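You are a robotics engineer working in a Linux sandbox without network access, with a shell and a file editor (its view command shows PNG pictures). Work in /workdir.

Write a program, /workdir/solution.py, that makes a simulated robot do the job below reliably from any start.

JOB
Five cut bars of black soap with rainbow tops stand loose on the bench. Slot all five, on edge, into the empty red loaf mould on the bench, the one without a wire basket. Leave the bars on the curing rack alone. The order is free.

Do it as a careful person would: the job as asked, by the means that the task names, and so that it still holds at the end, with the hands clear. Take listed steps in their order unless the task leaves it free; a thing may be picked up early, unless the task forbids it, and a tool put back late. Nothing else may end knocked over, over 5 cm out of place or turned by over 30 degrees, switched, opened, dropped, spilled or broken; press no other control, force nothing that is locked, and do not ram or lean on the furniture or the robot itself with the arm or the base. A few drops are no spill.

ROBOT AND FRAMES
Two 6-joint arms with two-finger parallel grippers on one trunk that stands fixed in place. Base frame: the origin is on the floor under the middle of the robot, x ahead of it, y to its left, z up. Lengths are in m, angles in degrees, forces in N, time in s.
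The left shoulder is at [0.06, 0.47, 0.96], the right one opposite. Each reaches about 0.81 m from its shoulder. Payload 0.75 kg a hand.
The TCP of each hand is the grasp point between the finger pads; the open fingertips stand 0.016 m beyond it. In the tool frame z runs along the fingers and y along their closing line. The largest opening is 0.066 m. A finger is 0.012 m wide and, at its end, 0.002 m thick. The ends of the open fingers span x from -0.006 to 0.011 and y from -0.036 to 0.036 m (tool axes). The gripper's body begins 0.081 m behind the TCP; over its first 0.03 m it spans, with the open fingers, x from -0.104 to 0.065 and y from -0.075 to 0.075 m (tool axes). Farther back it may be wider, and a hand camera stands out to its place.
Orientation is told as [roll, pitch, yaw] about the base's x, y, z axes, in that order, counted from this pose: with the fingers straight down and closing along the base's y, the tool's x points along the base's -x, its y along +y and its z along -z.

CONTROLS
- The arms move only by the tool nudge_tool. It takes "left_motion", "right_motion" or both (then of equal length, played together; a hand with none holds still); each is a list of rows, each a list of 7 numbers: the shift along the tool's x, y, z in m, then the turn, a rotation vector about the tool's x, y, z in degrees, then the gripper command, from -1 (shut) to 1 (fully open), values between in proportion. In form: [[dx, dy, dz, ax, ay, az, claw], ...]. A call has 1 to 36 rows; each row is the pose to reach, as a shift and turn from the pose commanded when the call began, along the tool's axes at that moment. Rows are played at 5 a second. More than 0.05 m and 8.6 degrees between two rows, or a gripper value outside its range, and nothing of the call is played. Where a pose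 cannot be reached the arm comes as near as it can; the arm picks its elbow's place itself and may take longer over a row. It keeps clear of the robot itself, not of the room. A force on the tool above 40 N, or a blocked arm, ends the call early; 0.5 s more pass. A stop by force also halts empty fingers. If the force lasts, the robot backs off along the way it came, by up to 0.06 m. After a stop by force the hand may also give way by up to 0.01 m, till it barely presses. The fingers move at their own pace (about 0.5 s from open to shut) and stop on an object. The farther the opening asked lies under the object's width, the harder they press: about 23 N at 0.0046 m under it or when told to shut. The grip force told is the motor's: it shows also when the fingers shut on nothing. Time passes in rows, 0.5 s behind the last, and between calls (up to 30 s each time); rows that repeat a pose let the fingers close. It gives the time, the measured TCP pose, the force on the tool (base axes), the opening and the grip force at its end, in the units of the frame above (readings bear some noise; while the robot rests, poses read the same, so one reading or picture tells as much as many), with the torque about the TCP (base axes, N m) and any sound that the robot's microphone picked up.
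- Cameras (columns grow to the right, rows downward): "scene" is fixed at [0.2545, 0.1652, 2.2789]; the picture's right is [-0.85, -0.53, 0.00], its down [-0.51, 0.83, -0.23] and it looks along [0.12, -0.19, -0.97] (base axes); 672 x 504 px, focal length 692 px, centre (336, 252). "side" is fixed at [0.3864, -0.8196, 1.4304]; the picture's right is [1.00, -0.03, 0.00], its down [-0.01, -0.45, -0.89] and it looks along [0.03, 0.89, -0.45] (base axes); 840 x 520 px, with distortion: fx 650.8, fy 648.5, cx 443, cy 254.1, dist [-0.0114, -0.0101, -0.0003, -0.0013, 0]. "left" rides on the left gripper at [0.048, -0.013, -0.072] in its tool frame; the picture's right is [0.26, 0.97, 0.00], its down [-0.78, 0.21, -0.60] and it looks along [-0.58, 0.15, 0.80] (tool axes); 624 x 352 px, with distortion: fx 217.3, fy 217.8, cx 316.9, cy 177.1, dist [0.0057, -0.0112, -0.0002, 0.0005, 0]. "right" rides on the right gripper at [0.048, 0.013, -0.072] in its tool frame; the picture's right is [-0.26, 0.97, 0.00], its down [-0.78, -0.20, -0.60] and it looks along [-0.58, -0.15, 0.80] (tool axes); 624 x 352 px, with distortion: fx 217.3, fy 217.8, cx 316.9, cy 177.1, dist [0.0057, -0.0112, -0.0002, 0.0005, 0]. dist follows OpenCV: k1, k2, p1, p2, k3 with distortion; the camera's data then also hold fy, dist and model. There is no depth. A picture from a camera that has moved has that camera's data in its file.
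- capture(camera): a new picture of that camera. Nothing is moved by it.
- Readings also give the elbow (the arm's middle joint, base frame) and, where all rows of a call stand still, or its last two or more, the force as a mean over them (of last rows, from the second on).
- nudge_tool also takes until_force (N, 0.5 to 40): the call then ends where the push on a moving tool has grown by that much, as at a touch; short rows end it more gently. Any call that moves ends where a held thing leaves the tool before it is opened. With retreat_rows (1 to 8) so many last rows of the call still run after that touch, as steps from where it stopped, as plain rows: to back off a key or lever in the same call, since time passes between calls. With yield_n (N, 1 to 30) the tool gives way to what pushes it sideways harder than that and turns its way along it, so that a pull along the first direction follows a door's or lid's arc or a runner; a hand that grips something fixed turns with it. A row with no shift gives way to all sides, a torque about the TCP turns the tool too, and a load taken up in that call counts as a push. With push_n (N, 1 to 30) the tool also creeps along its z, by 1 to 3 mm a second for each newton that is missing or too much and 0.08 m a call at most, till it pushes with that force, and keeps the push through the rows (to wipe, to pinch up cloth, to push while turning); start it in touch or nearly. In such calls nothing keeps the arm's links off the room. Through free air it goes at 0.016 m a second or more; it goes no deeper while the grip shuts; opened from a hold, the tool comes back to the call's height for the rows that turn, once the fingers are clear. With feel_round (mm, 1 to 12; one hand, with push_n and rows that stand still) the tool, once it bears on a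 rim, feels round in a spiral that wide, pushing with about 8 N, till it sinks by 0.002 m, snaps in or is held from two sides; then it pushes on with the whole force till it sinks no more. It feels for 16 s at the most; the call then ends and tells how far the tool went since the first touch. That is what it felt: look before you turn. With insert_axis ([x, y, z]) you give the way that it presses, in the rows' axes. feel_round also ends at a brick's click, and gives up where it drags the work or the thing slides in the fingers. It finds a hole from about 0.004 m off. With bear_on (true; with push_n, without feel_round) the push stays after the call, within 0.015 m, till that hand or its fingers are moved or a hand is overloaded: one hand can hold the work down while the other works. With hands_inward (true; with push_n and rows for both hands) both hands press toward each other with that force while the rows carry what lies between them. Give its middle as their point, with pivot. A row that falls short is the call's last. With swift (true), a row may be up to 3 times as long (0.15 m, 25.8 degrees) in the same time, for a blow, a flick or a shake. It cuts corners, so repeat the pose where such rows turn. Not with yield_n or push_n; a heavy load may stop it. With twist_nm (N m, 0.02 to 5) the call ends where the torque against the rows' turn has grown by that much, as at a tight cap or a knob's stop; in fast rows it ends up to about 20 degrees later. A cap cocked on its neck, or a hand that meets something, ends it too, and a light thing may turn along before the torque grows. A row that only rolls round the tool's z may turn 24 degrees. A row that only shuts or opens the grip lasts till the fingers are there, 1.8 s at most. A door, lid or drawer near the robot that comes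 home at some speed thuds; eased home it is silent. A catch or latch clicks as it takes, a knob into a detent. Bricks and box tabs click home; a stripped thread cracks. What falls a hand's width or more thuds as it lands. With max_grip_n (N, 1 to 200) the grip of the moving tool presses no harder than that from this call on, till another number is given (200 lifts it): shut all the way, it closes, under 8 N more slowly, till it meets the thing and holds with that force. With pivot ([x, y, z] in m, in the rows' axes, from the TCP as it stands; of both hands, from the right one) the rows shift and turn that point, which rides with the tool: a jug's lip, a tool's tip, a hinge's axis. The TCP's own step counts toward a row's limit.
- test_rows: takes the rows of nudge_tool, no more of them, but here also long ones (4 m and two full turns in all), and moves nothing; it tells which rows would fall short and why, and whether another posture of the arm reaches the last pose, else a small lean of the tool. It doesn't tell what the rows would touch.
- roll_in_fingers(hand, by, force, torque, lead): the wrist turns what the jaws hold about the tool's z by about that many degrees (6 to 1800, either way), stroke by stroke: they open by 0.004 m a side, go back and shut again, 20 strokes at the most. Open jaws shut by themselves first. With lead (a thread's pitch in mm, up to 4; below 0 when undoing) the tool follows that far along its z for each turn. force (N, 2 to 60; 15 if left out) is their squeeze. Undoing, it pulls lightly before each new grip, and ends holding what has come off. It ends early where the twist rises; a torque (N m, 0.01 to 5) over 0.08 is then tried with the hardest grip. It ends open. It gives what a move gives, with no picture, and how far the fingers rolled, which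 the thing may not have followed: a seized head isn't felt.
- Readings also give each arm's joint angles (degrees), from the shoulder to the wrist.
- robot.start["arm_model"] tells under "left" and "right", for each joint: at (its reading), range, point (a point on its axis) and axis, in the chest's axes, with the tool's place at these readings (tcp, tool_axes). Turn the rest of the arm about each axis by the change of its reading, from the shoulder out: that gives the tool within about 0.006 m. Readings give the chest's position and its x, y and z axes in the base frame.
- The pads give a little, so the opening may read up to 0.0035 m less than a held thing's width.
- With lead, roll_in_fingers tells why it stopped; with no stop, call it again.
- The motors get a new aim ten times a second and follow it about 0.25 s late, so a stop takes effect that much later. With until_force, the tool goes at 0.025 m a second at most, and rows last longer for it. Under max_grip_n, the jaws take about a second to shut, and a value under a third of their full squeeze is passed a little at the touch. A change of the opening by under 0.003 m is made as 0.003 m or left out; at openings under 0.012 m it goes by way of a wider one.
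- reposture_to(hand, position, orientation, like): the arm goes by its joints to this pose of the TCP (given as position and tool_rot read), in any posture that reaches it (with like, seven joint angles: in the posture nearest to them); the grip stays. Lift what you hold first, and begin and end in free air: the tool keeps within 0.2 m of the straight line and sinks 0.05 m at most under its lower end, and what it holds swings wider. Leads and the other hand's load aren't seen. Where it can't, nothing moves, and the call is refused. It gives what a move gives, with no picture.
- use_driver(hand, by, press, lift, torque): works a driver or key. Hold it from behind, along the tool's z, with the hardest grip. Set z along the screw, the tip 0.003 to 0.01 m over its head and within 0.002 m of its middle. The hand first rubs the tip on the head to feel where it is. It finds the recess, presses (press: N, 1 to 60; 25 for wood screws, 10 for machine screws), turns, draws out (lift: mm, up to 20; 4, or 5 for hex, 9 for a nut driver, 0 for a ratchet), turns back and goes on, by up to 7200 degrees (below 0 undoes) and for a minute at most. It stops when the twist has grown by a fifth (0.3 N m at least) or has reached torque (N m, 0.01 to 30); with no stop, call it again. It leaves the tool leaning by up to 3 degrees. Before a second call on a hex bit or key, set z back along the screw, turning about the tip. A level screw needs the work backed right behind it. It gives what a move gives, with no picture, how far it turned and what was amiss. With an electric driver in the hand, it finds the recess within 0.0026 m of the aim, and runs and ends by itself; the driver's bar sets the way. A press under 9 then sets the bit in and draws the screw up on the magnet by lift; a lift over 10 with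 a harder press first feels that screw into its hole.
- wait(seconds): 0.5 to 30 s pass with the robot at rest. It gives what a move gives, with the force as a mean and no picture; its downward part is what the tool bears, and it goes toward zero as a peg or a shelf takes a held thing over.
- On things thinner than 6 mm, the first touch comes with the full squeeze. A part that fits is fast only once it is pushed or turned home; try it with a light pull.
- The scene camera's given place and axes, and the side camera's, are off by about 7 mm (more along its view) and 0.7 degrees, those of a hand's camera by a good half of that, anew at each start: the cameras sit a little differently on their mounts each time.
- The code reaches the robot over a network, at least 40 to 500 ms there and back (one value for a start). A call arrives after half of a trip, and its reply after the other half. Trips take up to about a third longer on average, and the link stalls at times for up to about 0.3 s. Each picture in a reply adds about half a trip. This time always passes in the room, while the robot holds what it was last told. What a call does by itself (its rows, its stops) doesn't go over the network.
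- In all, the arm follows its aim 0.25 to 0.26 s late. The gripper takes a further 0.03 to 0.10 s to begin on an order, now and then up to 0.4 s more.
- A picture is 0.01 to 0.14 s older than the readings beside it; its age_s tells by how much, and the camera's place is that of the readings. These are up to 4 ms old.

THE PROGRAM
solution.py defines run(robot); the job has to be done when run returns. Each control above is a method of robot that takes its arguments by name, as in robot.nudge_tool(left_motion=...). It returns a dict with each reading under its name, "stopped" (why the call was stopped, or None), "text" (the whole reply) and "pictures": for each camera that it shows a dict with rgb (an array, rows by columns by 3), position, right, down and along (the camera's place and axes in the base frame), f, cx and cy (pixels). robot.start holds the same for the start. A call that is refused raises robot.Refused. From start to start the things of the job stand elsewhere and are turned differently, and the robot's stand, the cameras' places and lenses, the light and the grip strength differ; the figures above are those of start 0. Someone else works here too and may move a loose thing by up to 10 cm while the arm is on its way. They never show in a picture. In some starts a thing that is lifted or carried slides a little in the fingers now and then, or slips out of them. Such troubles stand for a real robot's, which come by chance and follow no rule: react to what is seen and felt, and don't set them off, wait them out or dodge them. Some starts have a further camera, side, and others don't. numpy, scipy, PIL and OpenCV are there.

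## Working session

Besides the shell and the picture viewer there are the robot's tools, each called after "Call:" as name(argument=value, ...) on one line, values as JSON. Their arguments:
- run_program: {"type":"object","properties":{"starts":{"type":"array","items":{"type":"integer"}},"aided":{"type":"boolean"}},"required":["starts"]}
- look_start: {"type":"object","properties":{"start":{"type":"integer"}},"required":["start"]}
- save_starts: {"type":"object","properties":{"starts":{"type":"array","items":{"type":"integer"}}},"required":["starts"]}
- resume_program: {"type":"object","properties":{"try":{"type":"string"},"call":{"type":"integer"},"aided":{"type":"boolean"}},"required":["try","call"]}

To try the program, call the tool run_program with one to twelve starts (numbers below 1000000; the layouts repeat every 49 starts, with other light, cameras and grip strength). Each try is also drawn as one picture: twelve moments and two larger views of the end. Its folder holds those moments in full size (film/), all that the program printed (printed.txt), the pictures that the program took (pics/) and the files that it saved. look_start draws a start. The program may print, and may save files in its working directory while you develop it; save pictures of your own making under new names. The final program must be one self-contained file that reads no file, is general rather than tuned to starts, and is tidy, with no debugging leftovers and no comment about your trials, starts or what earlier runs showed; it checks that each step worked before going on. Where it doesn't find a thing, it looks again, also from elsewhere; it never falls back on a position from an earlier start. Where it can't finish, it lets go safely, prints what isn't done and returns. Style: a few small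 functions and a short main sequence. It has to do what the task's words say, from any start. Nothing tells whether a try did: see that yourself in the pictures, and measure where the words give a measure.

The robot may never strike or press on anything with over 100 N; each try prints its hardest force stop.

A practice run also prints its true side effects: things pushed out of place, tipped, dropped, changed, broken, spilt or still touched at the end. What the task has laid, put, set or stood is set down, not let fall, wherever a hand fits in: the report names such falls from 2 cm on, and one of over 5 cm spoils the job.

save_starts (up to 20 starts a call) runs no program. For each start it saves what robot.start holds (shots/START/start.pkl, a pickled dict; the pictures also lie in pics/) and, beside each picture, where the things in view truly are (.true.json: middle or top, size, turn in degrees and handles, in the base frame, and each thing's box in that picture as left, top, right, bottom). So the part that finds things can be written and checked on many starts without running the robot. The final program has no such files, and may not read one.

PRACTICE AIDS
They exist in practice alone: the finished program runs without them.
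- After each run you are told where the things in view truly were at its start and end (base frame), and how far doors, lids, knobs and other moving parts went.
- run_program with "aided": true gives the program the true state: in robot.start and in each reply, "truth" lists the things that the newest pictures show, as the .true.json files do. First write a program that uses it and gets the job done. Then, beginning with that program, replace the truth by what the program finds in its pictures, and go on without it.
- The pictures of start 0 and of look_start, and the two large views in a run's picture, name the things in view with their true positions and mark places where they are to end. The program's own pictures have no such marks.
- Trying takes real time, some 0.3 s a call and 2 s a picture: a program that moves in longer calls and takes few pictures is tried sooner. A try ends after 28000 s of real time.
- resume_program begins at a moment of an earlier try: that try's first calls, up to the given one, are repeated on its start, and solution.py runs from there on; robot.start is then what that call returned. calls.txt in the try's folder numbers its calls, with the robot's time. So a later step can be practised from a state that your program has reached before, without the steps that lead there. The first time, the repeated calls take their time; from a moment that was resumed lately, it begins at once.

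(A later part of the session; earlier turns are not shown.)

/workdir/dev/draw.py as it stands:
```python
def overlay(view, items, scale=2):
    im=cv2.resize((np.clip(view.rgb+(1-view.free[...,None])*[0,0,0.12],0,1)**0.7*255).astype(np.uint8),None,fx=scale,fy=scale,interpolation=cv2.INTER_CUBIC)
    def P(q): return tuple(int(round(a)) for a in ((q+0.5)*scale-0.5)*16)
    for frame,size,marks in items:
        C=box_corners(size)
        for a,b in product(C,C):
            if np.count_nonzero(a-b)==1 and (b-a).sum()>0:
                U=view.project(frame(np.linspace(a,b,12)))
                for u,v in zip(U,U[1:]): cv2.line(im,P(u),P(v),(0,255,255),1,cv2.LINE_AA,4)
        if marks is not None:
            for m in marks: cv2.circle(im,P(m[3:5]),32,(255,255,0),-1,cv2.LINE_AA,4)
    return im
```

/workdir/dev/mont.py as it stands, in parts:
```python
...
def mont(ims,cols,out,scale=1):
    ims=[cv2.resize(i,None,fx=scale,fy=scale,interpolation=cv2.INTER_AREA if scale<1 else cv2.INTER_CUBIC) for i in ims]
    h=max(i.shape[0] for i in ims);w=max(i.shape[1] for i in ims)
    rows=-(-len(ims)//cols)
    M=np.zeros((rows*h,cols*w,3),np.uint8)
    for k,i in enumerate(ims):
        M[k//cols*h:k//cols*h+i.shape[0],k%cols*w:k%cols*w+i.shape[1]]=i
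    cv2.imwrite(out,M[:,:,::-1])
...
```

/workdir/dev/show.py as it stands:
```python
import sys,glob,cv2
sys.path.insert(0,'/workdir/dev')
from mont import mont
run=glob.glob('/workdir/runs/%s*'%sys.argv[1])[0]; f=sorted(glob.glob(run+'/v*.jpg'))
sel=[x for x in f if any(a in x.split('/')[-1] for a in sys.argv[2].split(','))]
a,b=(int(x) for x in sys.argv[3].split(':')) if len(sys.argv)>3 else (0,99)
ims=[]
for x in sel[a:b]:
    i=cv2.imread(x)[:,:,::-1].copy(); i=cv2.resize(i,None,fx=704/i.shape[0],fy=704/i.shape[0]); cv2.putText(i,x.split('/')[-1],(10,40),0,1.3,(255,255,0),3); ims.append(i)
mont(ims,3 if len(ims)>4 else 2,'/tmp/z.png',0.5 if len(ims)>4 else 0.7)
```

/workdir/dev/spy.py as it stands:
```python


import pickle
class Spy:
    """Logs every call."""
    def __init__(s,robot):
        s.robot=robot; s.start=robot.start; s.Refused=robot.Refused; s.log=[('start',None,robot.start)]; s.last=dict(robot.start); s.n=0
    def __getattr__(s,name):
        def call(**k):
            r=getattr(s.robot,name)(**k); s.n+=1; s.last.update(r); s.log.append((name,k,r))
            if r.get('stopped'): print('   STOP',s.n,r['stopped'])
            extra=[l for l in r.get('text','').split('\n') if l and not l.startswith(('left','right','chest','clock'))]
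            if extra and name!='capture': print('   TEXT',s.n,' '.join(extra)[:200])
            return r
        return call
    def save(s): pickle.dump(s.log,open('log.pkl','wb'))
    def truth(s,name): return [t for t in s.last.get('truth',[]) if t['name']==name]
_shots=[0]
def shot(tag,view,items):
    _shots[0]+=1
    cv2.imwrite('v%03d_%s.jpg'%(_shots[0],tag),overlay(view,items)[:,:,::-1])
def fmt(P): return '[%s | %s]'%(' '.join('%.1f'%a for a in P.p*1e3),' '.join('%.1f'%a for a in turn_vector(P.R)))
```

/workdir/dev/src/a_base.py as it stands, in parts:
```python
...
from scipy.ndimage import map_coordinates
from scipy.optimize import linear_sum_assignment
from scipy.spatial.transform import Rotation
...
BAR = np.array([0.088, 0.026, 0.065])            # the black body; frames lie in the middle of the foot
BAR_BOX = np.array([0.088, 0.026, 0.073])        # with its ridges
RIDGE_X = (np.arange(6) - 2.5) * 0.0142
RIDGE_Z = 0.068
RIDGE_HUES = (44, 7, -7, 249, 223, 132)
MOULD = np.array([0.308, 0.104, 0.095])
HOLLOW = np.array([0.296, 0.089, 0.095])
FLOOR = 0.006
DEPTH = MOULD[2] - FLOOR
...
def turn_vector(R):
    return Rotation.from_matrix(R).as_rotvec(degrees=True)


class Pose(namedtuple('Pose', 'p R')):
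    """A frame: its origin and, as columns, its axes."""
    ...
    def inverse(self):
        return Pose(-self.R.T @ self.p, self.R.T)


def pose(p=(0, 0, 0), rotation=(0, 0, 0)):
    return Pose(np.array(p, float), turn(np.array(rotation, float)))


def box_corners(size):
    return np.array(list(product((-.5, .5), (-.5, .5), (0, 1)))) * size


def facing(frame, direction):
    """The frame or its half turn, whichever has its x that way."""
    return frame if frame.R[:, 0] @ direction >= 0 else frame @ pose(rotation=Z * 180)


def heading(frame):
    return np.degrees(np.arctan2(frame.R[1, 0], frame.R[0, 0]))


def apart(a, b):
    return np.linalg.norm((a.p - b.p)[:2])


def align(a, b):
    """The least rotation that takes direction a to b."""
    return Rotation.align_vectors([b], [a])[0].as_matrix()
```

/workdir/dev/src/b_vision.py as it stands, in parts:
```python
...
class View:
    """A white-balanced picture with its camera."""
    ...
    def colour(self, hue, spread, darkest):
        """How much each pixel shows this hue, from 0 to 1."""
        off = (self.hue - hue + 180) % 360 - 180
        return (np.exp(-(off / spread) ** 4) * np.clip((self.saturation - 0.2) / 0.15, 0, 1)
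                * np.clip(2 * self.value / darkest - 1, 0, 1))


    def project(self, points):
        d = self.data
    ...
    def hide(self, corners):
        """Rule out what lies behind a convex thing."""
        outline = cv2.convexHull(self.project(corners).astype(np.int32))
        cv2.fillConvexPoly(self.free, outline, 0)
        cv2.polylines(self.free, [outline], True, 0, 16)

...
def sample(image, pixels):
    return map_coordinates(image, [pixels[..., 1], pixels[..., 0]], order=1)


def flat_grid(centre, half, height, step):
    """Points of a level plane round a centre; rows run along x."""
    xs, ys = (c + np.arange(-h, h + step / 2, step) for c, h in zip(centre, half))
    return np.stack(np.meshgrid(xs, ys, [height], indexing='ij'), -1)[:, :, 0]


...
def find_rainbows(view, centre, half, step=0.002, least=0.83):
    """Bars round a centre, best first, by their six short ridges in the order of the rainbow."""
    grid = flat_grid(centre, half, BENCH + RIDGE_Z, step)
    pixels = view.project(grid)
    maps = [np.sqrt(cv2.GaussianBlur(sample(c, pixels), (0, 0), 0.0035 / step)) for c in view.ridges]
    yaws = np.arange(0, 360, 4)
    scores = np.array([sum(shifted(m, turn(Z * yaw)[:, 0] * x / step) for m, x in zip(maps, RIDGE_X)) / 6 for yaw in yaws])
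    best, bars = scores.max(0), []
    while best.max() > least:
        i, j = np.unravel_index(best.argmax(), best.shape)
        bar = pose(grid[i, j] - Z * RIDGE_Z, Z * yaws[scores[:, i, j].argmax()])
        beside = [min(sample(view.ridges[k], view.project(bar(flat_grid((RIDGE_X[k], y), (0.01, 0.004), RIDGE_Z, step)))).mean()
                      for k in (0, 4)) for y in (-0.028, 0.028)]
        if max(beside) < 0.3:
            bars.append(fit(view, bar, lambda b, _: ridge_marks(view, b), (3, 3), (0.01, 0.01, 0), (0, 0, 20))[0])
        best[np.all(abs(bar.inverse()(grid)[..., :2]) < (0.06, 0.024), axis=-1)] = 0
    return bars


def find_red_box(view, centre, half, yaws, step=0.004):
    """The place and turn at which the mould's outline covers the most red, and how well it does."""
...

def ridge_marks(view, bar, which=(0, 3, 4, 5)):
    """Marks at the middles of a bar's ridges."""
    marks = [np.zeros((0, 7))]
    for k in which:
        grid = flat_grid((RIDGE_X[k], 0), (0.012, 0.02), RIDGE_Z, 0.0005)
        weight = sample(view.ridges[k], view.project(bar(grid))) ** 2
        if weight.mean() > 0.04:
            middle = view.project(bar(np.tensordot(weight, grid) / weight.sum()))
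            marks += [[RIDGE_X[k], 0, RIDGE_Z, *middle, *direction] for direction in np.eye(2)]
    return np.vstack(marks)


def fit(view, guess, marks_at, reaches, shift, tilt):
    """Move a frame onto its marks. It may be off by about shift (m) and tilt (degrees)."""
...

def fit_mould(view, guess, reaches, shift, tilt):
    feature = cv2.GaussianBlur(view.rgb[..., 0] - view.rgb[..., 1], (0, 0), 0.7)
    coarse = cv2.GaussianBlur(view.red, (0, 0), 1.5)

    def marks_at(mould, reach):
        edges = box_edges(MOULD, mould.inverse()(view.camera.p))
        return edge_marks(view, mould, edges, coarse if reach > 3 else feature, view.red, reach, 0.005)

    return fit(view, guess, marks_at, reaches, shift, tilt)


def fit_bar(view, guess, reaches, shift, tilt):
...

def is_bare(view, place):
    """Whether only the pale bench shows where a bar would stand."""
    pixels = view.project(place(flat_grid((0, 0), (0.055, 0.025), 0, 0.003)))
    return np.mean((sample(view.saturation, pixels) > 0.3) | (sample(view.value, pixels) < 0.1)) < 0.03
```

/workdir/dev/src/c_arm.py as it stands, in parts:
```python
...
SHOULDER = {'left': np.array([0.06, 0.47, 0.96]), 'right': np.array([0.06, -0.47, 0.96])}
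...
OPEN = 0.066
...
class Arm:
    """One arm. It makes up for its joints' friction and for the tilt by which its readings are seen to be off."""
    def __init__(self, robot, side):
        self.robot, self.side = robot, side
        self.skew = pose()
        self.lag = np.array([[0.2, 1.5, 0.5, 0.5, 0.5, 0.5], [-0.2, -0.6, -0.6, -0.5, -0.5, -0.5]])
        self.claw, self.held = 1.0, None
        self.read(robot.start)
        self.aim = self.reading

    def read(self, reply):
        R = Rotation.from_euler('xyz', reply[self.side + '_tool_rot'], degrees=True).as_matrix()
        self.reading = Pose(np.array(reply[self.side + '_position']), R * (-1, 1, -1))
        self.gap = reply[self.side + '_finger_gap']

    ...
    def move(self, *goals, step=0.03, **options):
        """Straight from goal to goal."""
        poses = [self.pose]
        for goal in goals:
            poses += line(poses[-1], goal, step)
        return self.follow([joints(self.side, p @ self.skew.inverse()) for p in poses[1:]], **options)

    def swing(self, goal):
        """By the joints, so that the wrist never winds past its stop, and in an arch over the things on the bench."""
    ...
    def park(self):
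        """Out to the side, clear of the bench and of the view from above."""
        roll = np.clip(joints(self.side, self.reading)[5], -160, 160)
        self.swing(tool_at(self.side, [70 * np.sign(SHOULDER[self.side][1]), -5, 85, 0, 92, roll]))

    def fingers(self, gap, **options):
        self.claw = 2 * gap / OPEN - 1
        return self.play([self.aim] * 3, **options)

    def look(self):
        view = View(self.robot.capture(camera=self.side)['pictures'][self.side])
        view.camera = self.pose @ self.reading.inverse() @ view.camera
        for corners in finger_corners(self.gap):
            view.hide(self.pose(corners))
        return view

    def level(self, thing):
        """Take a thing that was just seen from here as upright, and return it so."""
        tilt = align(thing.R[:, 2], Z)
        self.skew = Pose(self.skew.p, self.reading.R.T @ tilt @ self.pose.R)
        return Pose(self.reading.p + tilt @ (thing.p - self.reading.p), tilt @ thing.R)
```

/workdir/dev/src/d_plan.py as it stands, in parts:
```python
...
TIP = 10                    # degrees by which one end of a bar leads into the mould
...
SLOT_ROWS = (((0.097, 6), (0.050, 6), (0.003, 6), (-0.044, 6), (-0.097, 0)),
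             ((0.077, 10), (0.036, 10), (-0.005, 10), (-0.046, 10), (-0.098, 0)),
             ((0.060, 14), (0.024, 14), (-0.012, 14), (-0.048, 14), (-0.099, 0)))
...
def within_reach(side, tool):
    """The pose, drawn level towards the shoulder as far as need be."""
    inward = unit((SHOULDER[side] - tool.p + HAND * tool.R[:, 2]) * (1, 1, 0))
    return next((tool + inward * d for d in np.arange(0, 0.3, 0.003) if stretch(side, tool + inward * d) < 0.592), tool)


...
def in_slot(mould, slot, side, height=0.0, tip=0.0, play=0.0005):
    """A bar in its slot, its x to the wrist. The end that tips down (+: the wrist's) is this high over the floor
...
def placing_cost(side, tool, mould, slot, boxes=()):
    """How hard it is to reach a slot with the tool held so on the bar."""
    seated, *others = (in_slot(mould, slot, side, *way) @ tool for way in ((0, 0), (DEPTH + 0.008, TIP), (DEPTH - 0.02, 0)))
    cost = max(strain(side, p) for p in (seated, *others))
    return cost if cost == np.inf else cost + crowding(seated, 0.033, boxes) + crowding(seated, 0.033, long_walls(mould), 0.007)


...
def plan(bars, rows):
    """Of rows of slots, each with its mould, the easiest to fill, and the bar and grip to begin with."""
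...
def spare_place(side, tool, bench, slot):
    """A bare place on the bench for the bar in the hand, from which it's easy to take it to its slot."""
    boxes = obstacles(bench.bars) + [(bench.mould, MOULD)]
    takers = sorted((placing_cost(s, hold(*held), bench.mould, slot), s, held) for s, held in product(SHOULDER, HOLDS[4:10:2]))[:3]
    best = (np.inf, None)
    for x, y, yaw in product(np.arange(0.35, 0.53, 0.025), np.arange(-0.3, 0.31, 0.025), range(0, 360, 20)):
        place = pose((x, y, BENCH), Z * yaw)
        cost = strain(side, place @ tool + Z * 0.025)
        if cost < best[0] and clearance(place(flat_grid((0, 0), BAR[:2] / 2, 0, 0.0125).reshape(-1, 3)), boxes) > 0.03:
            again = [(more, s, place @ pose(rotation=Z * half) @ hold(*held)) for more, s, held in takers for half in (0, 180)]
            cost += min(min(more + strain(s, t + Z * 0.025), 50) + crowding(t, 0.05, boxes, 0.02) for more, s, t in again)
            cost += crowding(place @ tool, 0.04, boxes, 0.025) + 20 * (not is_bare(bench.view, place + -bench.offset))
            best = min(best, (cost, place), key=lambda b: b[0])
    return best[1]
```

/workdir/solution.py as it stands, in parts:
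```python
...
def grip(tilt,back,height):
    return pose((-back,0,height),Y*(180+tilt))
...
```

View /workdir/start0/pics/000_scene.png

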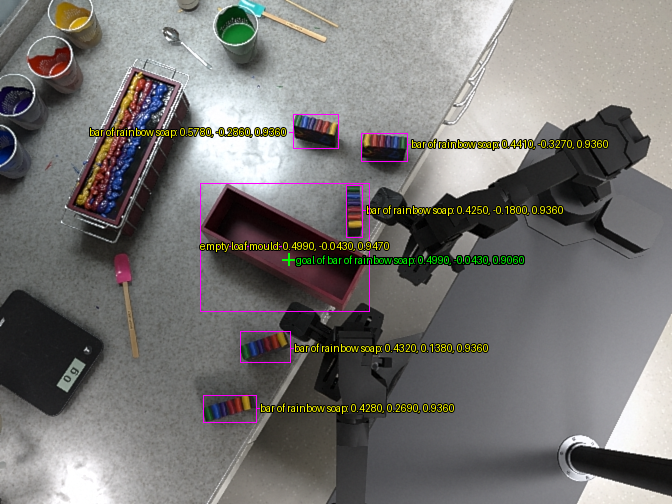

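```bash
cd /workdir; ls runs; ls runs/008*; cat runs/008*/printed.txt | head -70; cd dev; cat t_scene.py t_wrist.py t_refit.py layouts.py mont.py
```

```text
004_start22
005_start22
006_start18
007_start5
008_start22
calls.txt
film
film.png
log.pkl
pics
printed.txt
solution.py
v001_scene.jpg
v002_hover.jpg
v003_near.jpg
v004_closed.jpg
v005_high.jpg
v006_low.jpg
v007_down.jpg
v008_low.jpg
v009_down.jpg
v010_low.jpg
v011_down.jpg
skew [0.0 0.0 0.0 | 1.7 4.7 0.9] 71 72
near [-1.4 1.4 2.1 | -0.0 -0.0 -0.1] tool err [-5.9 -1.7 -0.8 | 0.6 -0.1 -1.2]
tool err [3.0 -3.5 -10.2 | 1.3 0.7 0.8]
gap 0.0253 tool err [1.6 -0.8 -1.9 | 0.1 0.6 0.1]
held0 [1.1 1.0 -2.3 | 0.2 -0.6 0.1]
held1 [-0.6 0.5 -2.4 | 0.0 -0.6 0.1]
held2 [-0.4 1.5 -1.0 | -0.0 -0.6 0.2]
skew [0.0 0.0 0.0 | 0.4 -1.6 0.1] mould [317.1 -18.4 908.7 | 0.0 -0.0 2.0] 71 71
TRIAL 1 10 0 0 0 call 22
   low mould moved [2.7 1.0 -2.2 | -0.0 0.4 -1.5] 50 50 held [-0.2 1.2 -1.3 | -0.0 -0.6 0.2]
   pre  est [-4.7 -0.9 101.9 | -0.3 10.0 0.1] true y -1.0 z 96 tilt 9 mould [0.329, -0.01, 0.947] -180.0 F [-1.8, -1.2, 1.7]
   dip  est [-4.3 -0.4 89.4 | -0.0 10.0 0.3] true y -0.0 z 83 tilt 9 mould [0.329, -0.01, 0.947] -180.0 F [2.1, 1.5, 5.8]
   in   est [3.0 2.9 63.4 | 0.1 0.1 -0.1] true y 0.0 z 58 tilt 2 mould [0.329, -0.011, 0.947] -180.0 F [-8.3, -14.1, -2.0]
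   down est [0.4 5.3 5.2 | 0.3 0.7 -0.3] true y 0.0 z 0 tilt 2 mould [0.329, -0.01, 0.947] -180.0 F [4.1, 1.0, 14.2]
   down mould moved [-0.1 -3.6 -1.8 | 0.1 0.5 -0.9] 23 24 held [0.1 1.2 -2.3 | -0.0 -0.6 0.2]
   up   est [1.6 0.2 129.9 | -0.1 -0.1 -0.0] true y 3.0 z 124 tilt 1 mould [0.329, -0.01, 0.947] -180.0 F [-12.2, -18.1, -12.4]
TRIAL -1 10 0 0 0 call 30
   low mould moved [-1.9 2.0 4.6 | -0.0 -0.1 2.3] 47 47 held [-0.2 0.9 -2.3 | -0.0 -0.6 0.2]
   pre  est [4.9 -0.3 101.2 | -0.2 -10.2 -0.2] true y -1.0 z 100 tilt 10 mould [0.329, -0.01, 0.947] -180.0 F [6.7, 9.7, -2.2]
   dip  est [3.0 0.7 90.0 | 0.2 -10.0 0.4] true y -3.0 z 89 tilt 10 mould [0.329, -0.01, 0.947] -180.0 F [16.1, 24.0, 7.4]
   in   est [-1.7 -0.5 65.9 | 0.4 0.4 0.1] true y -1.0 z 65 tilt 2 mould [0.329, -0.01, 0.947] -180.0 F [13.4, 17.7, 5.0]
   down est [-1.1 2.1 1.8 | 0.2 0.4 -0.3] true y 0.0 z 1 tilt 2 mould [0.329, -0.01, 0.947] -180.0 F [2.7, 0.8, 8.6]
   down mould moved [-0.0 -1.1 -0.7 | 0.0 1.0 -1.7] 20 20 held [0.0 1.0 -1.8 | -0.0 -0.6 0.2]
   up   est [-0.6 -2.9 130.2 | -0.4 -0.3 0.7] true y -0.0 z 128 tilt 0 mould [0.329, -0.01, 0.947] -180.0 F [-13.3, -17.7, -13.2]
TRIAL 1 0 0 0 0 call 38
   low mould moved [4.9 2.5 1.2 | 0.2 -0.4 1.4] 69 69 held [-0.2 0.7 -1.5 | 0.0 -0.6 0.3]
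   pre  est [-0.9 -1.9 95.1 | -0.3 -0.1 0.2] true y -2.0 z 93 tilt 1 mould [0.329, -0.01, 0.947] -180.0 F [0.0, 1.4, 5.2]
   dip  est [0.0 1.1 87.4 | 0.7 0.8 0.1] true y 0.0 z 86 tilt 3 mould [0.329, -0.01, 0.947] -180.0 F [12.8, 15.9, 6.6]
   in   est [0.4 2.2 64.6 | 0.4 0.6 -0.1] true y 1.0 z 65 tilt 12 mould [0.329, -0.008, 0.942] -180.0 F [5.7, 6.5, 4.3]
   down est [-7.5 6.2 20.5 | 1.8 3.4 -0.5] true y -6.9 z 61 tilt 32 mould [0.33, -0.013, 0.945] 179.0 F [6.4, 10.1, 13.8]
   down mould moved [-0.0 -1.7 -0.8 | 0.1 0.0 -0.1] 6 9 held [-0.2 0.7 -1.5 | 0.0 -0.6 0.3]
   up   est [0.8 -0.9 130.6 | -0.2 -0.2 0.2] true y -4.9 z 189 tilt 38 mould [0.328, -0.021, 0.947] 179.0 F [-10.5, -16.9, -10.7]
import sys,pickle,time
exec(open('/workdir/dev/src/a_base.py').read()+open('/workdir/dev/src/b_vision.py').read()+open('/workdir/dev/draw.py').read())
from layouts import layout
from mont import mont
def yaw(P): return np.degrees(np.arctan2(P.R[1,0],P.R[0,0]))
ims=[]
for s in range(int(sys.argv[1]),int(sys.argv[2])):
    d=pickle.load(open(f'/workdir/shots/{s}/start.pkl','rb')); m,b,_=layout(s)
    t=time.time(); v=View(d['pictures']['scene'])
    F=find_rainbows(v,(0.42,0),(0.33,0.6))
    M,sc=find_red_box(v,(0.42,0),(0.25,0.4),np.arange(-90,90,4))
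    M2,mk,e=fit_mould(v,M,(10,6,4),np.array([0.03,0.03,0.0]),np.array([0,0,8]))
    t=time.time()-t
    o=['M %.2f %d (%d,%d,%.1f)'%(sc,len(mk),*((M2.p-m['centre'])*1e3)[:2],(yaw(M2)-m['yaw']+90)%180-90)]
    for bar,sc,bs in F[:8]:
        k=min(b,key=lambda t:np.linalg.norm(bar.p[:2]-t['centre'][:2])); e=bar.p[:2]-k['centre'][:2]
        dy=(yaw(bar)-k['yaw']+180)%360-180
        o.append('%.2f(%d,%d,%d)'%(sc,*(e*1e3),dy) if np.linalg.norm(e)<0.045 else '[%.2f %.2f]'%(sc,bs))
    print(s,' '.join(o))
    if s in (10,19,24,12,21,39):
        im=overlay(v,[(M2,MOULD,mk)],3); c=(v.project(M2.p)*3).astype(int); im=np.pad(im,((330,330),(330,330),(0,0))); ims.append(im[c[1]:c[1]+660,c[0]:c[0]+660])
mont(ims,3,'/tmp/z.png',0.8)
import sys,pickle,time
exec(open('/workdir/dev/src/a_base.py').read()+open('/workdir/dev/src/b_vision.py').read()+open('/workdir/dev/draw.py').read())
from mont import mont
from vis0 import pics
from lib0 import things
ims=[]
P=pics('005_start22','right')
for i in (1,2,3,4,5,12,13,14):
    p,r=P[i]; v=View(p); m=things(P[0][1],'empty loaf mould')[0]
    M,sc=find_red_box(v,np.add(m['centre'][:2],0.02),(0.06,0.06),m['yaw']+np.arange(-12,13,2))
    M2,mk,e=fit_mould(v,M,(20,12,6,3,2),0.02,4)
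    print(i,'%.2f'%sc,np.round((M2.p-m['centre']+[0,0,0.047])*1e3,1),np.round(turn_vector(M2.R),2),len(mk),len(e),np.median(abs(e)).round(2))
    ims.append(overlay(v,[(M2,MOULD,mk)]))
mont(ims,2,'/tmp/z.png',0.7)
ims=[]
for run,cam,idx in (('005_start22','right',range(6,11)),('007_start5','right',range(2,8)),('007_start5','left',range(1,5))):
  P=pics(run,cam)
  for i in idx:
    p,r=P[i]; v=View(p); t=np.array(r['state'][cam+'_position'])
    b=min(things(r,'bar of rainbow soap'),key=lambda b:np.linalg.norm(b['centre'][:2]-t[:2]))
    F=find_rainbows(v,b['centre'][:2],(0.09,0.09),0.001)
    if not F: print(run,i,'none'); continue
    B=min(F,key=lambda f:np.linalg.norm(f[0].p[:2]-t[:2]))
    B2,mk,e=fit_bar(v,B[0],(10,6,3,2),0.015,4)
    print(run,i,'%.2f'%B[1],np.round((B2.p-b['centre']+[0,0,0.036])*1e3,1),np.round(turn_vector(B2.R@turn(-Z*b['yaw'])),2),len(mk),len(e),np.median(abs(e)).round(2))
    ims.append(overlay(v,[(B2,BAR,mk)])[50:650,330:930])
mont(ims,5,'/tmp/z2.png',0.6)
import sys,pickle,time
exec(''.join(open('/workdir/dev/'+f).read() for f in ('src/a_base.py','src/b_vision.py','src/c_arm.py','draw.py','spy.py')))
from mont import mont
log=pickle.load(open('/workdir/runs/008_start22/log.pkl','rb'))
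class Fake:
    start=log[0][2]
    def capture(s,camera): return s.r
f=Fake(); arm=Arm(f,'right'); ims=[]
for i,(n,k,r) in enumerate(log):
    if 'right_position' in r: arm.read(r)
    if n=='capture' and k['camera']=='right' and i>20 and arm.pose.p[2]>1.03:
        f.r=r; v=arm.look()
        v.hide((arm.pose@pose((-0.01,0,0.0),Y*0)@pose((-0.010,0,0.057),Y*208).inverse())(box_corners(BAR+(0.01,0.004,0.008))))
        m,sc=find_red_box(v,(0.329,-0.012),(0.06,0.06),np.arange(-12,13,2))
        m,mk,e=fit_mould(v,m,(16,10,6,3,2),0.02,4)
        print(i,fmt(m@pose((0,0,0.095))),len(mk),len(e),np.median(abs(e)).round(2),np.round(joints('right',arm.reading),1))
        ims.append(overlay(v,[(m,MOULD,mk)]))
mont(ims,2,'/tmp/z.png',0.7)
import pickle,json,glob,numpy as np
def layout(s):
    th={}
    for f in glob.glob(f'/workdir/shots/{s}/pics/*.true.json'):
        for t in json.load(open(f))['things']:
            th[(t['name'],tuple(t.get('centre',t.get('top',[0]))))]=t
    m=[t for t in th.values() if t['name']=='empty loaf mould'][0]
    b=[t for t in th.values() if t['name']=='bar of rainbow soap']
    return m,b,list(th.values())
import pickle,sys,numpy as np,cv2
def mont(ims,cols,out,scale=1):
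    ims=[cv2.resize(i,None,fx=scale,fy=scale,interpolation=cv2.INTER_AREA if scale<1 else cv2.INTER_CUBIC) for i in ims]
    h=max(i.shape[0] for i in ims);w=max(i.shape[1] for i in ims)
    rows=-(-len(ims)//cols)
    M=np.zeros((rows*h,cols*w,3),np.uint8)
    for k,i in enumerate(ims):
        M[k//cols*h:k//cols*h+i.shape[0],k%cols*w:k%cols*w+i.shape[1]]=i
    cv2.imwrite(out,M[:,:,::-1])
if __name__=='__main__':
    ims=[]
    for s in sys.argv[3:]:
        d=pickle.load(open(f'shots/{s}/start.pkl','rb'))
        if sys.argv[1] in d['pictures']:
            i=d['pictures'][sys.argv[1]]['rgb'].copy()
            cv2.putText(i,s,(5,25),0,1,(255,255,0),2)
            ims.append(i)
    mont(ims,3,sys.argv[2])
```

```bash
cd /workdir/dev; python3 show.py 008 closed,high,low,down 0:4
```

```text
(no output)
```

View /tmp/z.png

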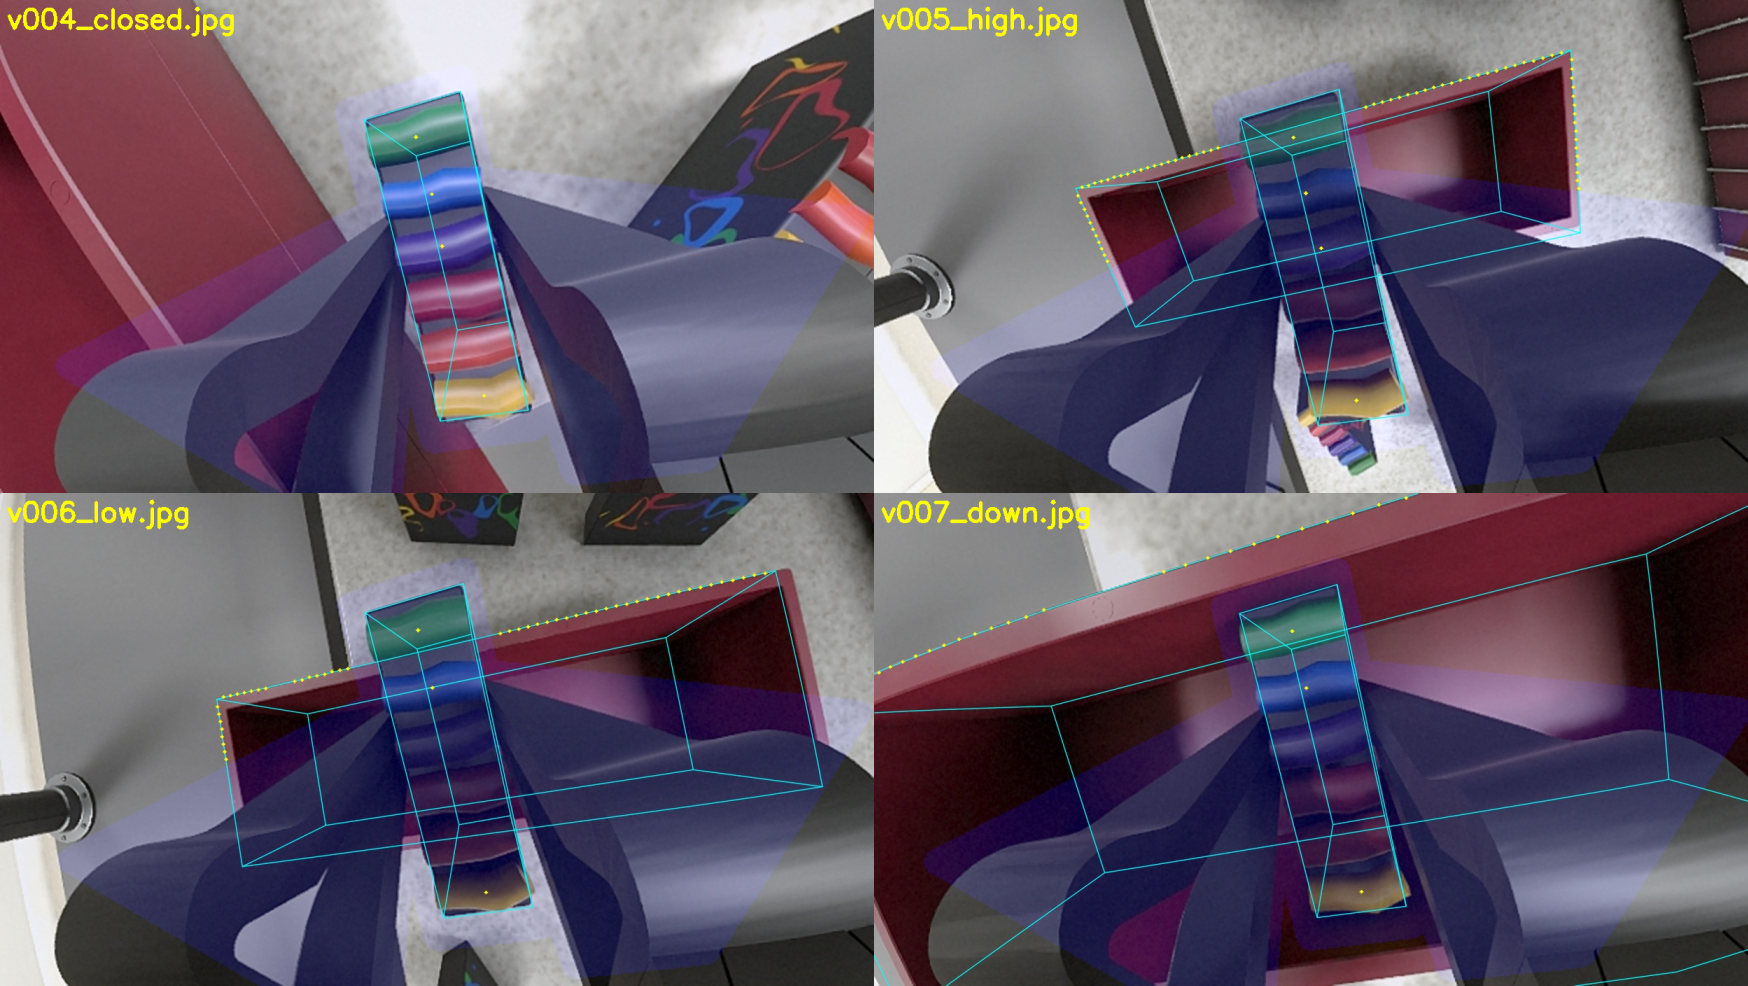

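```bash
cd /workdir/dev; cat > t_hand.py <<'EOF'
import sys,pickle,time
exec(''.join(open('/workdir/dev/'+f).read() for f in ('src/a_base.py','src/b_vision.py','src/c_arm.py','draw.py','spy.py')))
from mont import mont
from scipy.optimize import minimize
log=pickle.load(open('/workdir/runs/008_start22/log.pkl','rb'))
class Fake:
    start=log[0][2]
    def capture(s,camera): return s.r
f=Fake(); arm=Arm(f,'right'); ims=[]
PATCH=np.array([flat_grid((RIDGE_X[k],0),(0.010,0.018),RIDGE_Z+0.001,0.001).reshape(-1,3) for k in (0,3,4,5)])
def prints(view,bar):
    px=view.project(bar(PATCH))
    return np.array([sample(view.soft[k],p) for k,p in zip((0,3,4,5),px)])
held=None
for i,(n,k,r) in enumerate(log):
    if 'right_position' in r: arm.read(r)
    if n=='capture' and k['camera']=='right' and arm.gap<0.03:
        f.r=r; v=arm.look(); v.soft=[cv2.GaussianBlur(c,(0,0),2) for c in v.ridges]
        if held is None:
            held=(pose((-0.010,0,0.057),Y*208)).inverse()
            b=max((arm.pose@held@pose(rotation=Z*h) for h in (0,180)),key=lambda b:prints(v,b).sum())
            b,_=fit(v,b,lambda b,_:ridge_marks(v,b),(3,3,3),0.005,0.7); held=arm.pose.inverse()@b
            ref=prints(v,b)
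        def at(x): return pose((x[0]*1e-3,0,x[1]*1e-3),Y*x[2])@held
        def cost(x):
            b=prints(v,arm.pose@at(x))
            return 1-2*(b*ref).sum()/((b*b).sum()+(ref*ref).sum())
        t=time.time()
        x0=min(product(range(-12,13,4),range(-8,17,4),range(-40,41,8)),key=cost)
        res=minimize(cost,x0,method='Nelder-Mead',options=dict(initial_simplex=x0+np.vstack([np.zeros(3),np.eye(3)*3]),xatol=0.05,fatol=1e-4))
        print(i,np.round(res.x,1),round(res.fun,3),'%.1fs'%(time.time()-t))
        im=overlay(v,[(arm.pose@at(res.x),BAR,None)])[80:660,440:880]
        m=np.dstack([v.ridges[0]+v.ridges[3],v.ridges[0]+v.ridges[5],v.ridges[4]+v.ridges[3]]).clip(0,1)
        ims.append(np.vstack([im,cv2.resize((m*255).astype(np.uint8),None,fx=2,fy=2)[80:660,440:880]]))
mont(ims,8,'/tmp/z.png',0.55)
EOF
python3 t_hand.py
```

```text
17 [0. 0. 0.] 0.0 0.2s
22 [-0.2 -0.3 -1. ] 0.034 0.2s
24 [-0.1 -0.4 -0.1] 0.042 0.2s
29 [-0.9  0.5 -0.8] 0.016 0.2s
32 [-0.3 -0.8  0.3] 0.044 0.2s
37 [-0.5 -0.2 -0.9] 0.016 0.2s
40 [-0.  -0.9  0.7] 0.034 0.2s
45 [ -4.1  -8.4 -32.6] 1.0 0.2s
```

View /tmp/z.png

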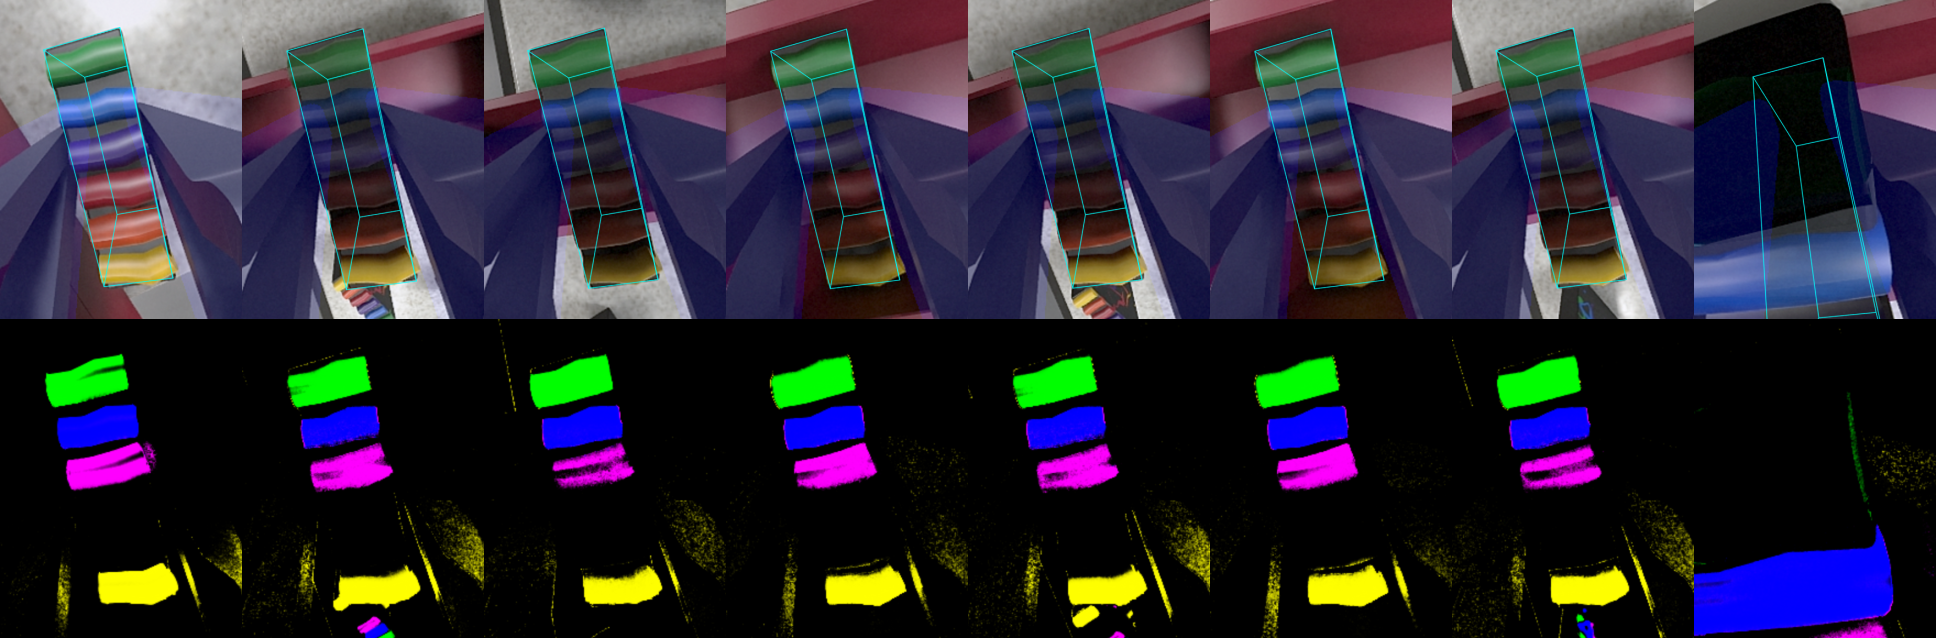

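```bash
cd /workdir/dev; python3 - <<'EOF'
import re
p='src/a_base.py'; s=open(p).read()
s=s.replace("from scipy.optimize import linear_sum_assignment","from scipy.optimize import linear_sum_assignment, minimize")
s=s.replace("RIDGE_HUES = (44, 7, -7, 249, 223, 132)\n","RIDGE_HUES = (44, 7, -7, 249, 223, 132)\nNOT_RED = (0, 3, 4, 5)                           # the ridges that stand out against the mould\n")
open(p,'w').write(s)
p='src/b_vision.py'; s=open(p).read()
s=s.replace("darkest - 1, 0, 1))\n\n\n","darkest - 1, 0, 1))\n\n")
s=s.replace('''        beside = [min(sample(view.ridges[k], view.project(bar(flat_grid((RIDGE_X[k], y), (0.01, 0.004), RIDGE_Z, step)))).mean()
                      for k in (0, 4)) for y in (-0.028, 0.028)]
        if max(beside) < 0.3:
            bars.append(fit(view, bar, lambda b, _: ridge_marks(view, b), (3, 3), (0.01, 0.01, 0), (0, 0, 20))[0])
        best[np.all(abs(bar.inverse()(grid)[..., :2]) < (0.06, 0.024), axis=-1)] = 0
    return bars
''','''        bars.append(fit_ridges(view, bar, (0.01, 0.01, 0), (0, 0, 20)))
        best[np.all(abs(bar.inverse()(grid)[..., :2]) < (0.06, 0.024), axis=-1)] = 0
    return bars


def is_cut(view, bar):
    """Whether the stripes end at the bar's faces, unlike those on a whole loaf."""
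    return all(min(sample(view.ridges[k], view.project(bar(flat_grid((RIDGE_X[k], y), (0.01, 0.004), RIDGE_Z, 0.002)))).mean()
                   for k in (0, 4)) < 0.3 for y in (-0.028, 0.028))
''')
s=s.replace("by their six short ridges","by their six ridges")
s=s.replace("def ridge_marks(view, bar, which=(0, 3, 4, 5)):","def ridge_marks(view, bar):").replace("for k in which:","for k in NOT_RED:")
s=s.replace('''def fit_mould(''','''def fit_ridges(view, guess, shift, tilt):
    return fit(view, guess, lambda bar, _: ridge_marks(view, bar), (3, 3, 3), shift, tilt)[0]


def fit_mould(''')
s=s.replace('''def is_bare(''','''def imprint(view, bar):
    """The shapes of a bar's ridges, each in a patch of its own."""
    patch = flat_grid((0, 0), (0.010, 0.018), RIDGE_Z, 0.001)
    return np.array([sample(view.ridges[k], view.project(bar(patch + X * RIDGE_X[k]))) for k in NOT_RED])


def is_bare(''')
open(p,'w').write(s)
p='src/c_arm.py'; s=open(p).read()
s=s.replace("self.claw, self.held = 1.0, None","self.claw, self.held, self.imprint = 1.0, None, None")
s=s.replace('''    def level(self, thing):''','''    def take(self, bar):
        """Note how a bar lies in the fingers that have just shut on it."""
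        view, held = self.look(), self.pose.inverse() @ bar
        held = Pose(np.zeros(3), align(held.R[:, 1], Y * np.sign(held.R[1, 1]))) @ held
        bar = fit_ridges(view, self.pose @ (held + -Y * held.p[1]), 0.005, 0.7)
        self.held, self.imprint = self.pose.inverse() @ bar, imprint(view, bar)
        shot('take', view, [(bar, BAR, None)])  #D

    def track(self, view):
        """Follow the held bar as it slides and turns between the pads; False if it doesn't show there."""
        def slid(x):
            return pose((x[0] / 1000, 0, x[1] / 1000), Y * x[2]) @ self.held

        def mismatch(x):
            now = imprint(view, self.pose @ slid(x))
            return ((now - self.imprint) ** 2).sum() / ((now ** 2).sum() + (self.imprint ** 2).sum() + 1)

        start = min(product(range(-12, 13, 4), range(-8, 17, 4), range(-40, 41, 8)), key=mismatch)
        best = minimize(mismatch, start, method='Nelder-Mead',
                        options=dict(initial_simplex=start + 3 * np.eye(4, 3), xatol=0.05, fatol=1e-4))
        print('      track', np.round(best.x, 1), round(best.fun, 2), 'gap', self.gap)  #D
        if best.fun < 0.3:
            self.held = slid(best.x)
        view.hide((self.pose @ self.held)(box_corners(BAR_BOX + Y * 0.002)))
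        return best.fun < 0.3

    def level(self, thing):''')
open(p,'w').write(s)
EOF
cat > src/e_steps.py <<'EOF'


# ---------------------------------------------------------------- the steps

def is_in(mould, bar):
    return np.all(abs(mould.inverse()(bar.p)[:2]) < HOLLOW[:2] / 2)


class Bench:
    """The mould and the bars as last seen from above."""

    def __init__(self, robot):
        self.robot = robot
        self.offset = np.zeros(3)           # from where the scene camera sees a thing to where the hands find it
        self.view, self.mould, self.bars, self.slotted = None, None, [], []

    def survey(self):
        view = self.view = View(self.robot.capture(camera='scene')['pictures']['scene'])
        view.camera += self.offset
        mould, score = find_red_box(view, (0.42, 0), (0.25, 0.4), np.arange(-90, 90, 4))
        mould = fit_mould(view, mould, (10, 6, 4), (0.03, 0.03, 0), (0, 0, 8))[0]
        self.mould = facing(mould, self.mould.R[:, 0] if self.mould else X)
        bars = find_rainbows(view, (0.42, 0), (0.33, 0.6))
        self.slotted = [bar for bar in bars if is_in(mould, bar)]
        self.bars = [bar for bar in bars if not is_in(mould, bar) and is_cut(view, bar)]
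        shot('scene', view, [(mould, MOULD, None)] + [(b, BAR, None) for b in self.bars + self.slotted])  #D
        print('SURVEY call', self.robot.n, 'score %.2f' % score, 'loose', len(self.bars), 'in', len(self.slotted), 'offset', np.round(self.offset * 1e3))  #D
        return score > 0.35

    def confirms(self, expected, seen):
        """Whether a hand finds a thing where it was seen from above."""
        miss = (seen.p - expected.p) * (1, 1, 0)
        if np.linalg.norm(miss) < 0.05:
            self.offset += 0.7 * miss
        return np.linalg.norm(miss) < 0.022 and seen.R[:, 0] @ expected.R[:, 0] > np.cos(np.radians(10))


def pick(bench, arm, bar, grip):
    """Look at a bar from close by, grip it from above and lift it."""
    def tool(shift=0):
        return facing(bar, grip.way) @ (grip.tool + shift)

    aside = -0.025 * np.sign(SHOULDER[arm.side][1])
    arm.fingers(OPEN)
    arm.swing(within_reach(arm.side, tool((0.075, aside, 0.15 - grip.tool.p[2]))))
    view = arm.look()
    near = find_rainbows(view, bar.p, (0.08, 0.08), 0.001)
    if not near:
        shot('hover_none', view, [(bar, BAR, None)])  #D
        print('   hover: none')  #D
        return False
    seen, marks = fit_bar(view, min(near, key=lambda b: apart(b, bar)), (10, 6, 3, 2), 0.015, 4)
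    shot('hover', view, [(seen, BAR, marks)])  #D
    seen = arm.level(seen)
    print('   hover', fmt(bar.inverse() @ seen), len(marks), 'skew', np.round(turn_vector(arm.skew.R), 1))  #D
    if not bench.confirms(bar, seen):
        return False
    bench.bars = [other for other in bench.bars if other is not bar]
    bar = seen
    arm.fingers(grip.gap)
    arm.move(tool(Z * 0.07), tool(Z * 0.04))
    view = arm.look()
    seen, marks = fit_bar(view, bar, (6, 3, 2), 0.004, (0.3, 0.3, 1))
    shot('near', view, [(seen, BAR, marks)])  #D
    print('   near', fmt(bar.inverse() @ seen), len(marks), 'tool', fmt(tool(Z * 0.04).inverse() @ arm.pose))  #D
    bar = arm.level(seen)
    arm.move(tool(), step=0.012, free=False)
    print('   down', np.round(facing(bar, grip.way).R.T @ (arm.pose.p - tool().p) * 1e3, 1))  #D
    if arm.pose.p[2] - tool().p[2] < 0.006:
        arm.fingers(0)
        if 0.021 < arm.gap < 0.030:
            arm.take(bar)
            print('   take', fmt(grip.tool @ facing(arm.held, -X)), 'gap', arm.gap, 'y %.1f' % (arm.held(Z * RIDGE_Z)[1] * 1e3))  #D
        else:
            arm.fingers(grip.gap)
    arm.move(arm.pose + Z * 0.04, within_reach(arm.side, arm.pose + Z * 0.125))
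    return bool(arm.held)


def holding(arm):
    """Whether the bar is still between the fingers."""
    if arm.held and arm.gap < 0.015:
        print('   LOST')  #D
        arm.held = None
    return bool(arm.held)


def let_go(arm, shift=0):
    arm.fingers(0.034)
    arm.held = None
    arm.move(arm.pose + shift + Z * 0.035, within_reach(arm.side, arm.pose + shift + Z * 0.11), step=0.015, free=False)


def insert(bench, arm, slot):
    """Dip one end of the held bar into the mould, lay it against its wall, swing the other end in and lower the bar."""
    def tool(height, tip=0, play=0.0005, at=slot):
        return in_slot(mould, at, arm.side, height, tip, play) @ facing(arm.held, -X).inverse()

    def sight(tag, reaches, shift, tilt, search=False):
        view = arm.look()
        if not (holding(arm) and arm.track(view)):
            shot(tag + '_untracked', view, [])  #D
            return None
        guess = find_red_box(view, mould.p, (0.13, 0.13), heading(mould) + np.arange(-30, 31, 3))[0] if search else mould
        seen, marks = fit_mould(view, guess, reaches, shift, tilt)
        shot(tag, view, [(seen, MOULD, marks), (arm.pose @ arm.held, BAR, None)])  #D
        print('  ', tag, fmt(mould.inverse() @ seen), len(marks))  #D
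        return arm.level(seen)

    def state(tag):  #D
        report(bench, arm, tag, in_slot(mould, slot, arm.side), mould)  #D

    mould = bench.mould
    arm.swing(within_reach(arm.side, tool(0.15, at=(slot[0] * 0.3, 0))))
    mould = sight('high', (16, 10, 6, 3, 2), 0.02, 4, True)
    for tip in (TIP, TIP, -TIP):
        if not mould or placing_cost(arm.side, facing(arm.held, -X).inverse(), mould, slot) > 40:
            return False
        arm.move(within_reach(arm.side, tool(DEPTH + 0.04, tip, 0.006)), tool(DEPTH + 0.015, tip, 0.006), step=0.02)
        mould = sight('low', (10, 5, 3, 2), 0.005, 1)
        if not mould:
            break
        arm.move(tool(DEPTH + 0.007, tip, 0.006), step=0.005)
        state('pre ')  #D
        arm.move(tool(DEPTH - 0.007, tip, 0.006), step=0.005, free=False)
        state('dip ')  #D
        arm.move(tool(DEPTH - 0.007, tip, -0.004), tool(DEPTH - 0.010, tip * 0.3, -0.004), tool(DEPTH - 0.028), step=0.003, free=False)
        state('in  ')  #D
        view = arm.look()
        tracked = arm.track(view)
        shot('in', view, [(mould, MOULD, None), (arm.pose @ arm.held, BAR, None)])  #D
        miss = in_slot(mould, slot, arm.side, DEPTH - 0.028).inverse() @ arm.pose @ facing(arm.held, -X)
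        print('   miss', fmt(miss))  #D
        if tracked and miss.p[2] < 0.009 and abs(turn_vector(miss.R)[1]) < 5:
            arm.move(tool(-0.003), step=0.008, free=False)
            state('down')  #D
            let_go(arm, mould.R[:, 0] * 0.0004 * slot[1])
            state('left')  #D
            return True
        arm.move(within_reach(arm.side, arm.pose + Z * 0.07), step=0.012, free=False)
        mould = sight('again', (16, 10, 6, 3, 2), 0.01, 1)
    arm.move(within_reach(arm.side, arm.pose + Z * 0.04))
    return False


def set_aside(bench, arm, slot):
    """Stand the held bar on a bare part of the bench."""
    tool = facing(arm.held, -X).inverse()
    place = spare_place(arm.side, tool, bench, slot)
    print('   ASIDE', fmt(place))  #D
    arm.swing(within_reach(arm.side, place @ tool + Z * 0.12))
    arm.move(place @ tool + Z * 0.02)
    arm.move(place @ tool + Z * -0.008, step=0.005, free=False)
    let_go(arm)


def run(robot):
    robot = Spy(robot)  #D
    arms = {side: Arm(robot, side) for side in SHOULDER}
    for arm in arms.values():
        arm.park()
    bench, slots = Bench(robot), None
    for _ in range(14):
        if not bench.survey() or not bench.bars or slots == ():
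            break
        rows = [(bench.mould, slots)] if slots else [(bench.mould @ pose(rotation=Z * half), row)
                                                     for half in (0, 180) for row in SLOT_ROWS]
        bench.mould, row, bar, grip, direct = plan(bench.bars, rows)
        arm = arms[grip.side]
        print(' PLAN', grip.side, 'bar', np.round(bar.p[:2], 3), 'grip', fmt(grip.tool @ pose(rotation=Y * 180)), 'gap %.3f' % grip.gap, 'slot', row[0], 'direct' if direct else 'RELAY')  #D
        if pick(bench, arm, bar, grip):
            if direct and holding(arm) and insert(bench, arm, row[0]):
                slots = row[1:]
            elif holding(arm):
                set_aside(bench, arm, row[0])
        arm.park()
    robot.save()  #D
    print('bars in the mould:', len(bench.slotted))
EOF
sed -i 's/is_bare(bench.view, place + -bench.offset)/is_bare(bench.view, place)/' src/d_plan.py
cat >> spy.py <<'EOF'
def report(bench,arm,tag,slot,mould):
    robot=bench.robot; o=['    ',tag]
    if arm.held: o+=['est',fmt(slot.inverse()@arm.pose@facing(arm.held,-X))]
    B=robot.truth('bar of rainbow soap'); M=robot.truth('empty loaf mould')
    if B and M:
        b=min(B,key=lambda t:np.linalg.norm(t['centre']-arm.pose.p+Z*0.02)); m=M[0]
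        F=facing(pose(m['centre'],Z*m['yaw']),mould.R[:,0]); q=F.inverse()(b['centre'])
        o+=['true along %d across %d z %d tilt %s yaw %d'%(q[0]*1e3,round(q[1]*1e3*np.sign(F.R[:,1]@slot.R[:,0])),round((b['centre'][2]-0.942)*1e3),b.get('tilt'),(b['yaw']-m['yaw'])%180-90),'M',m['centre'],m['yaw']]
    print(*o)
EOF
cat > build.sh <<'EOF'
#!/bin/bash
# usage: build.sh [final]
cd /workdir/dev
if [ "$1" = final ]; then cat src/[a-f]_*.py | grep -v '#D$' > ../solution.py
else cat src/[a-f]_*.py draw.py spy.py > ../solution.py; fi
python3 -m py_compile ../solution.py && python3 -m pyflakes ../solution.py 2>/dev/null; wc -l ../solution.py
EOF
./build.sh
```

```text
803 ../solution.py
```

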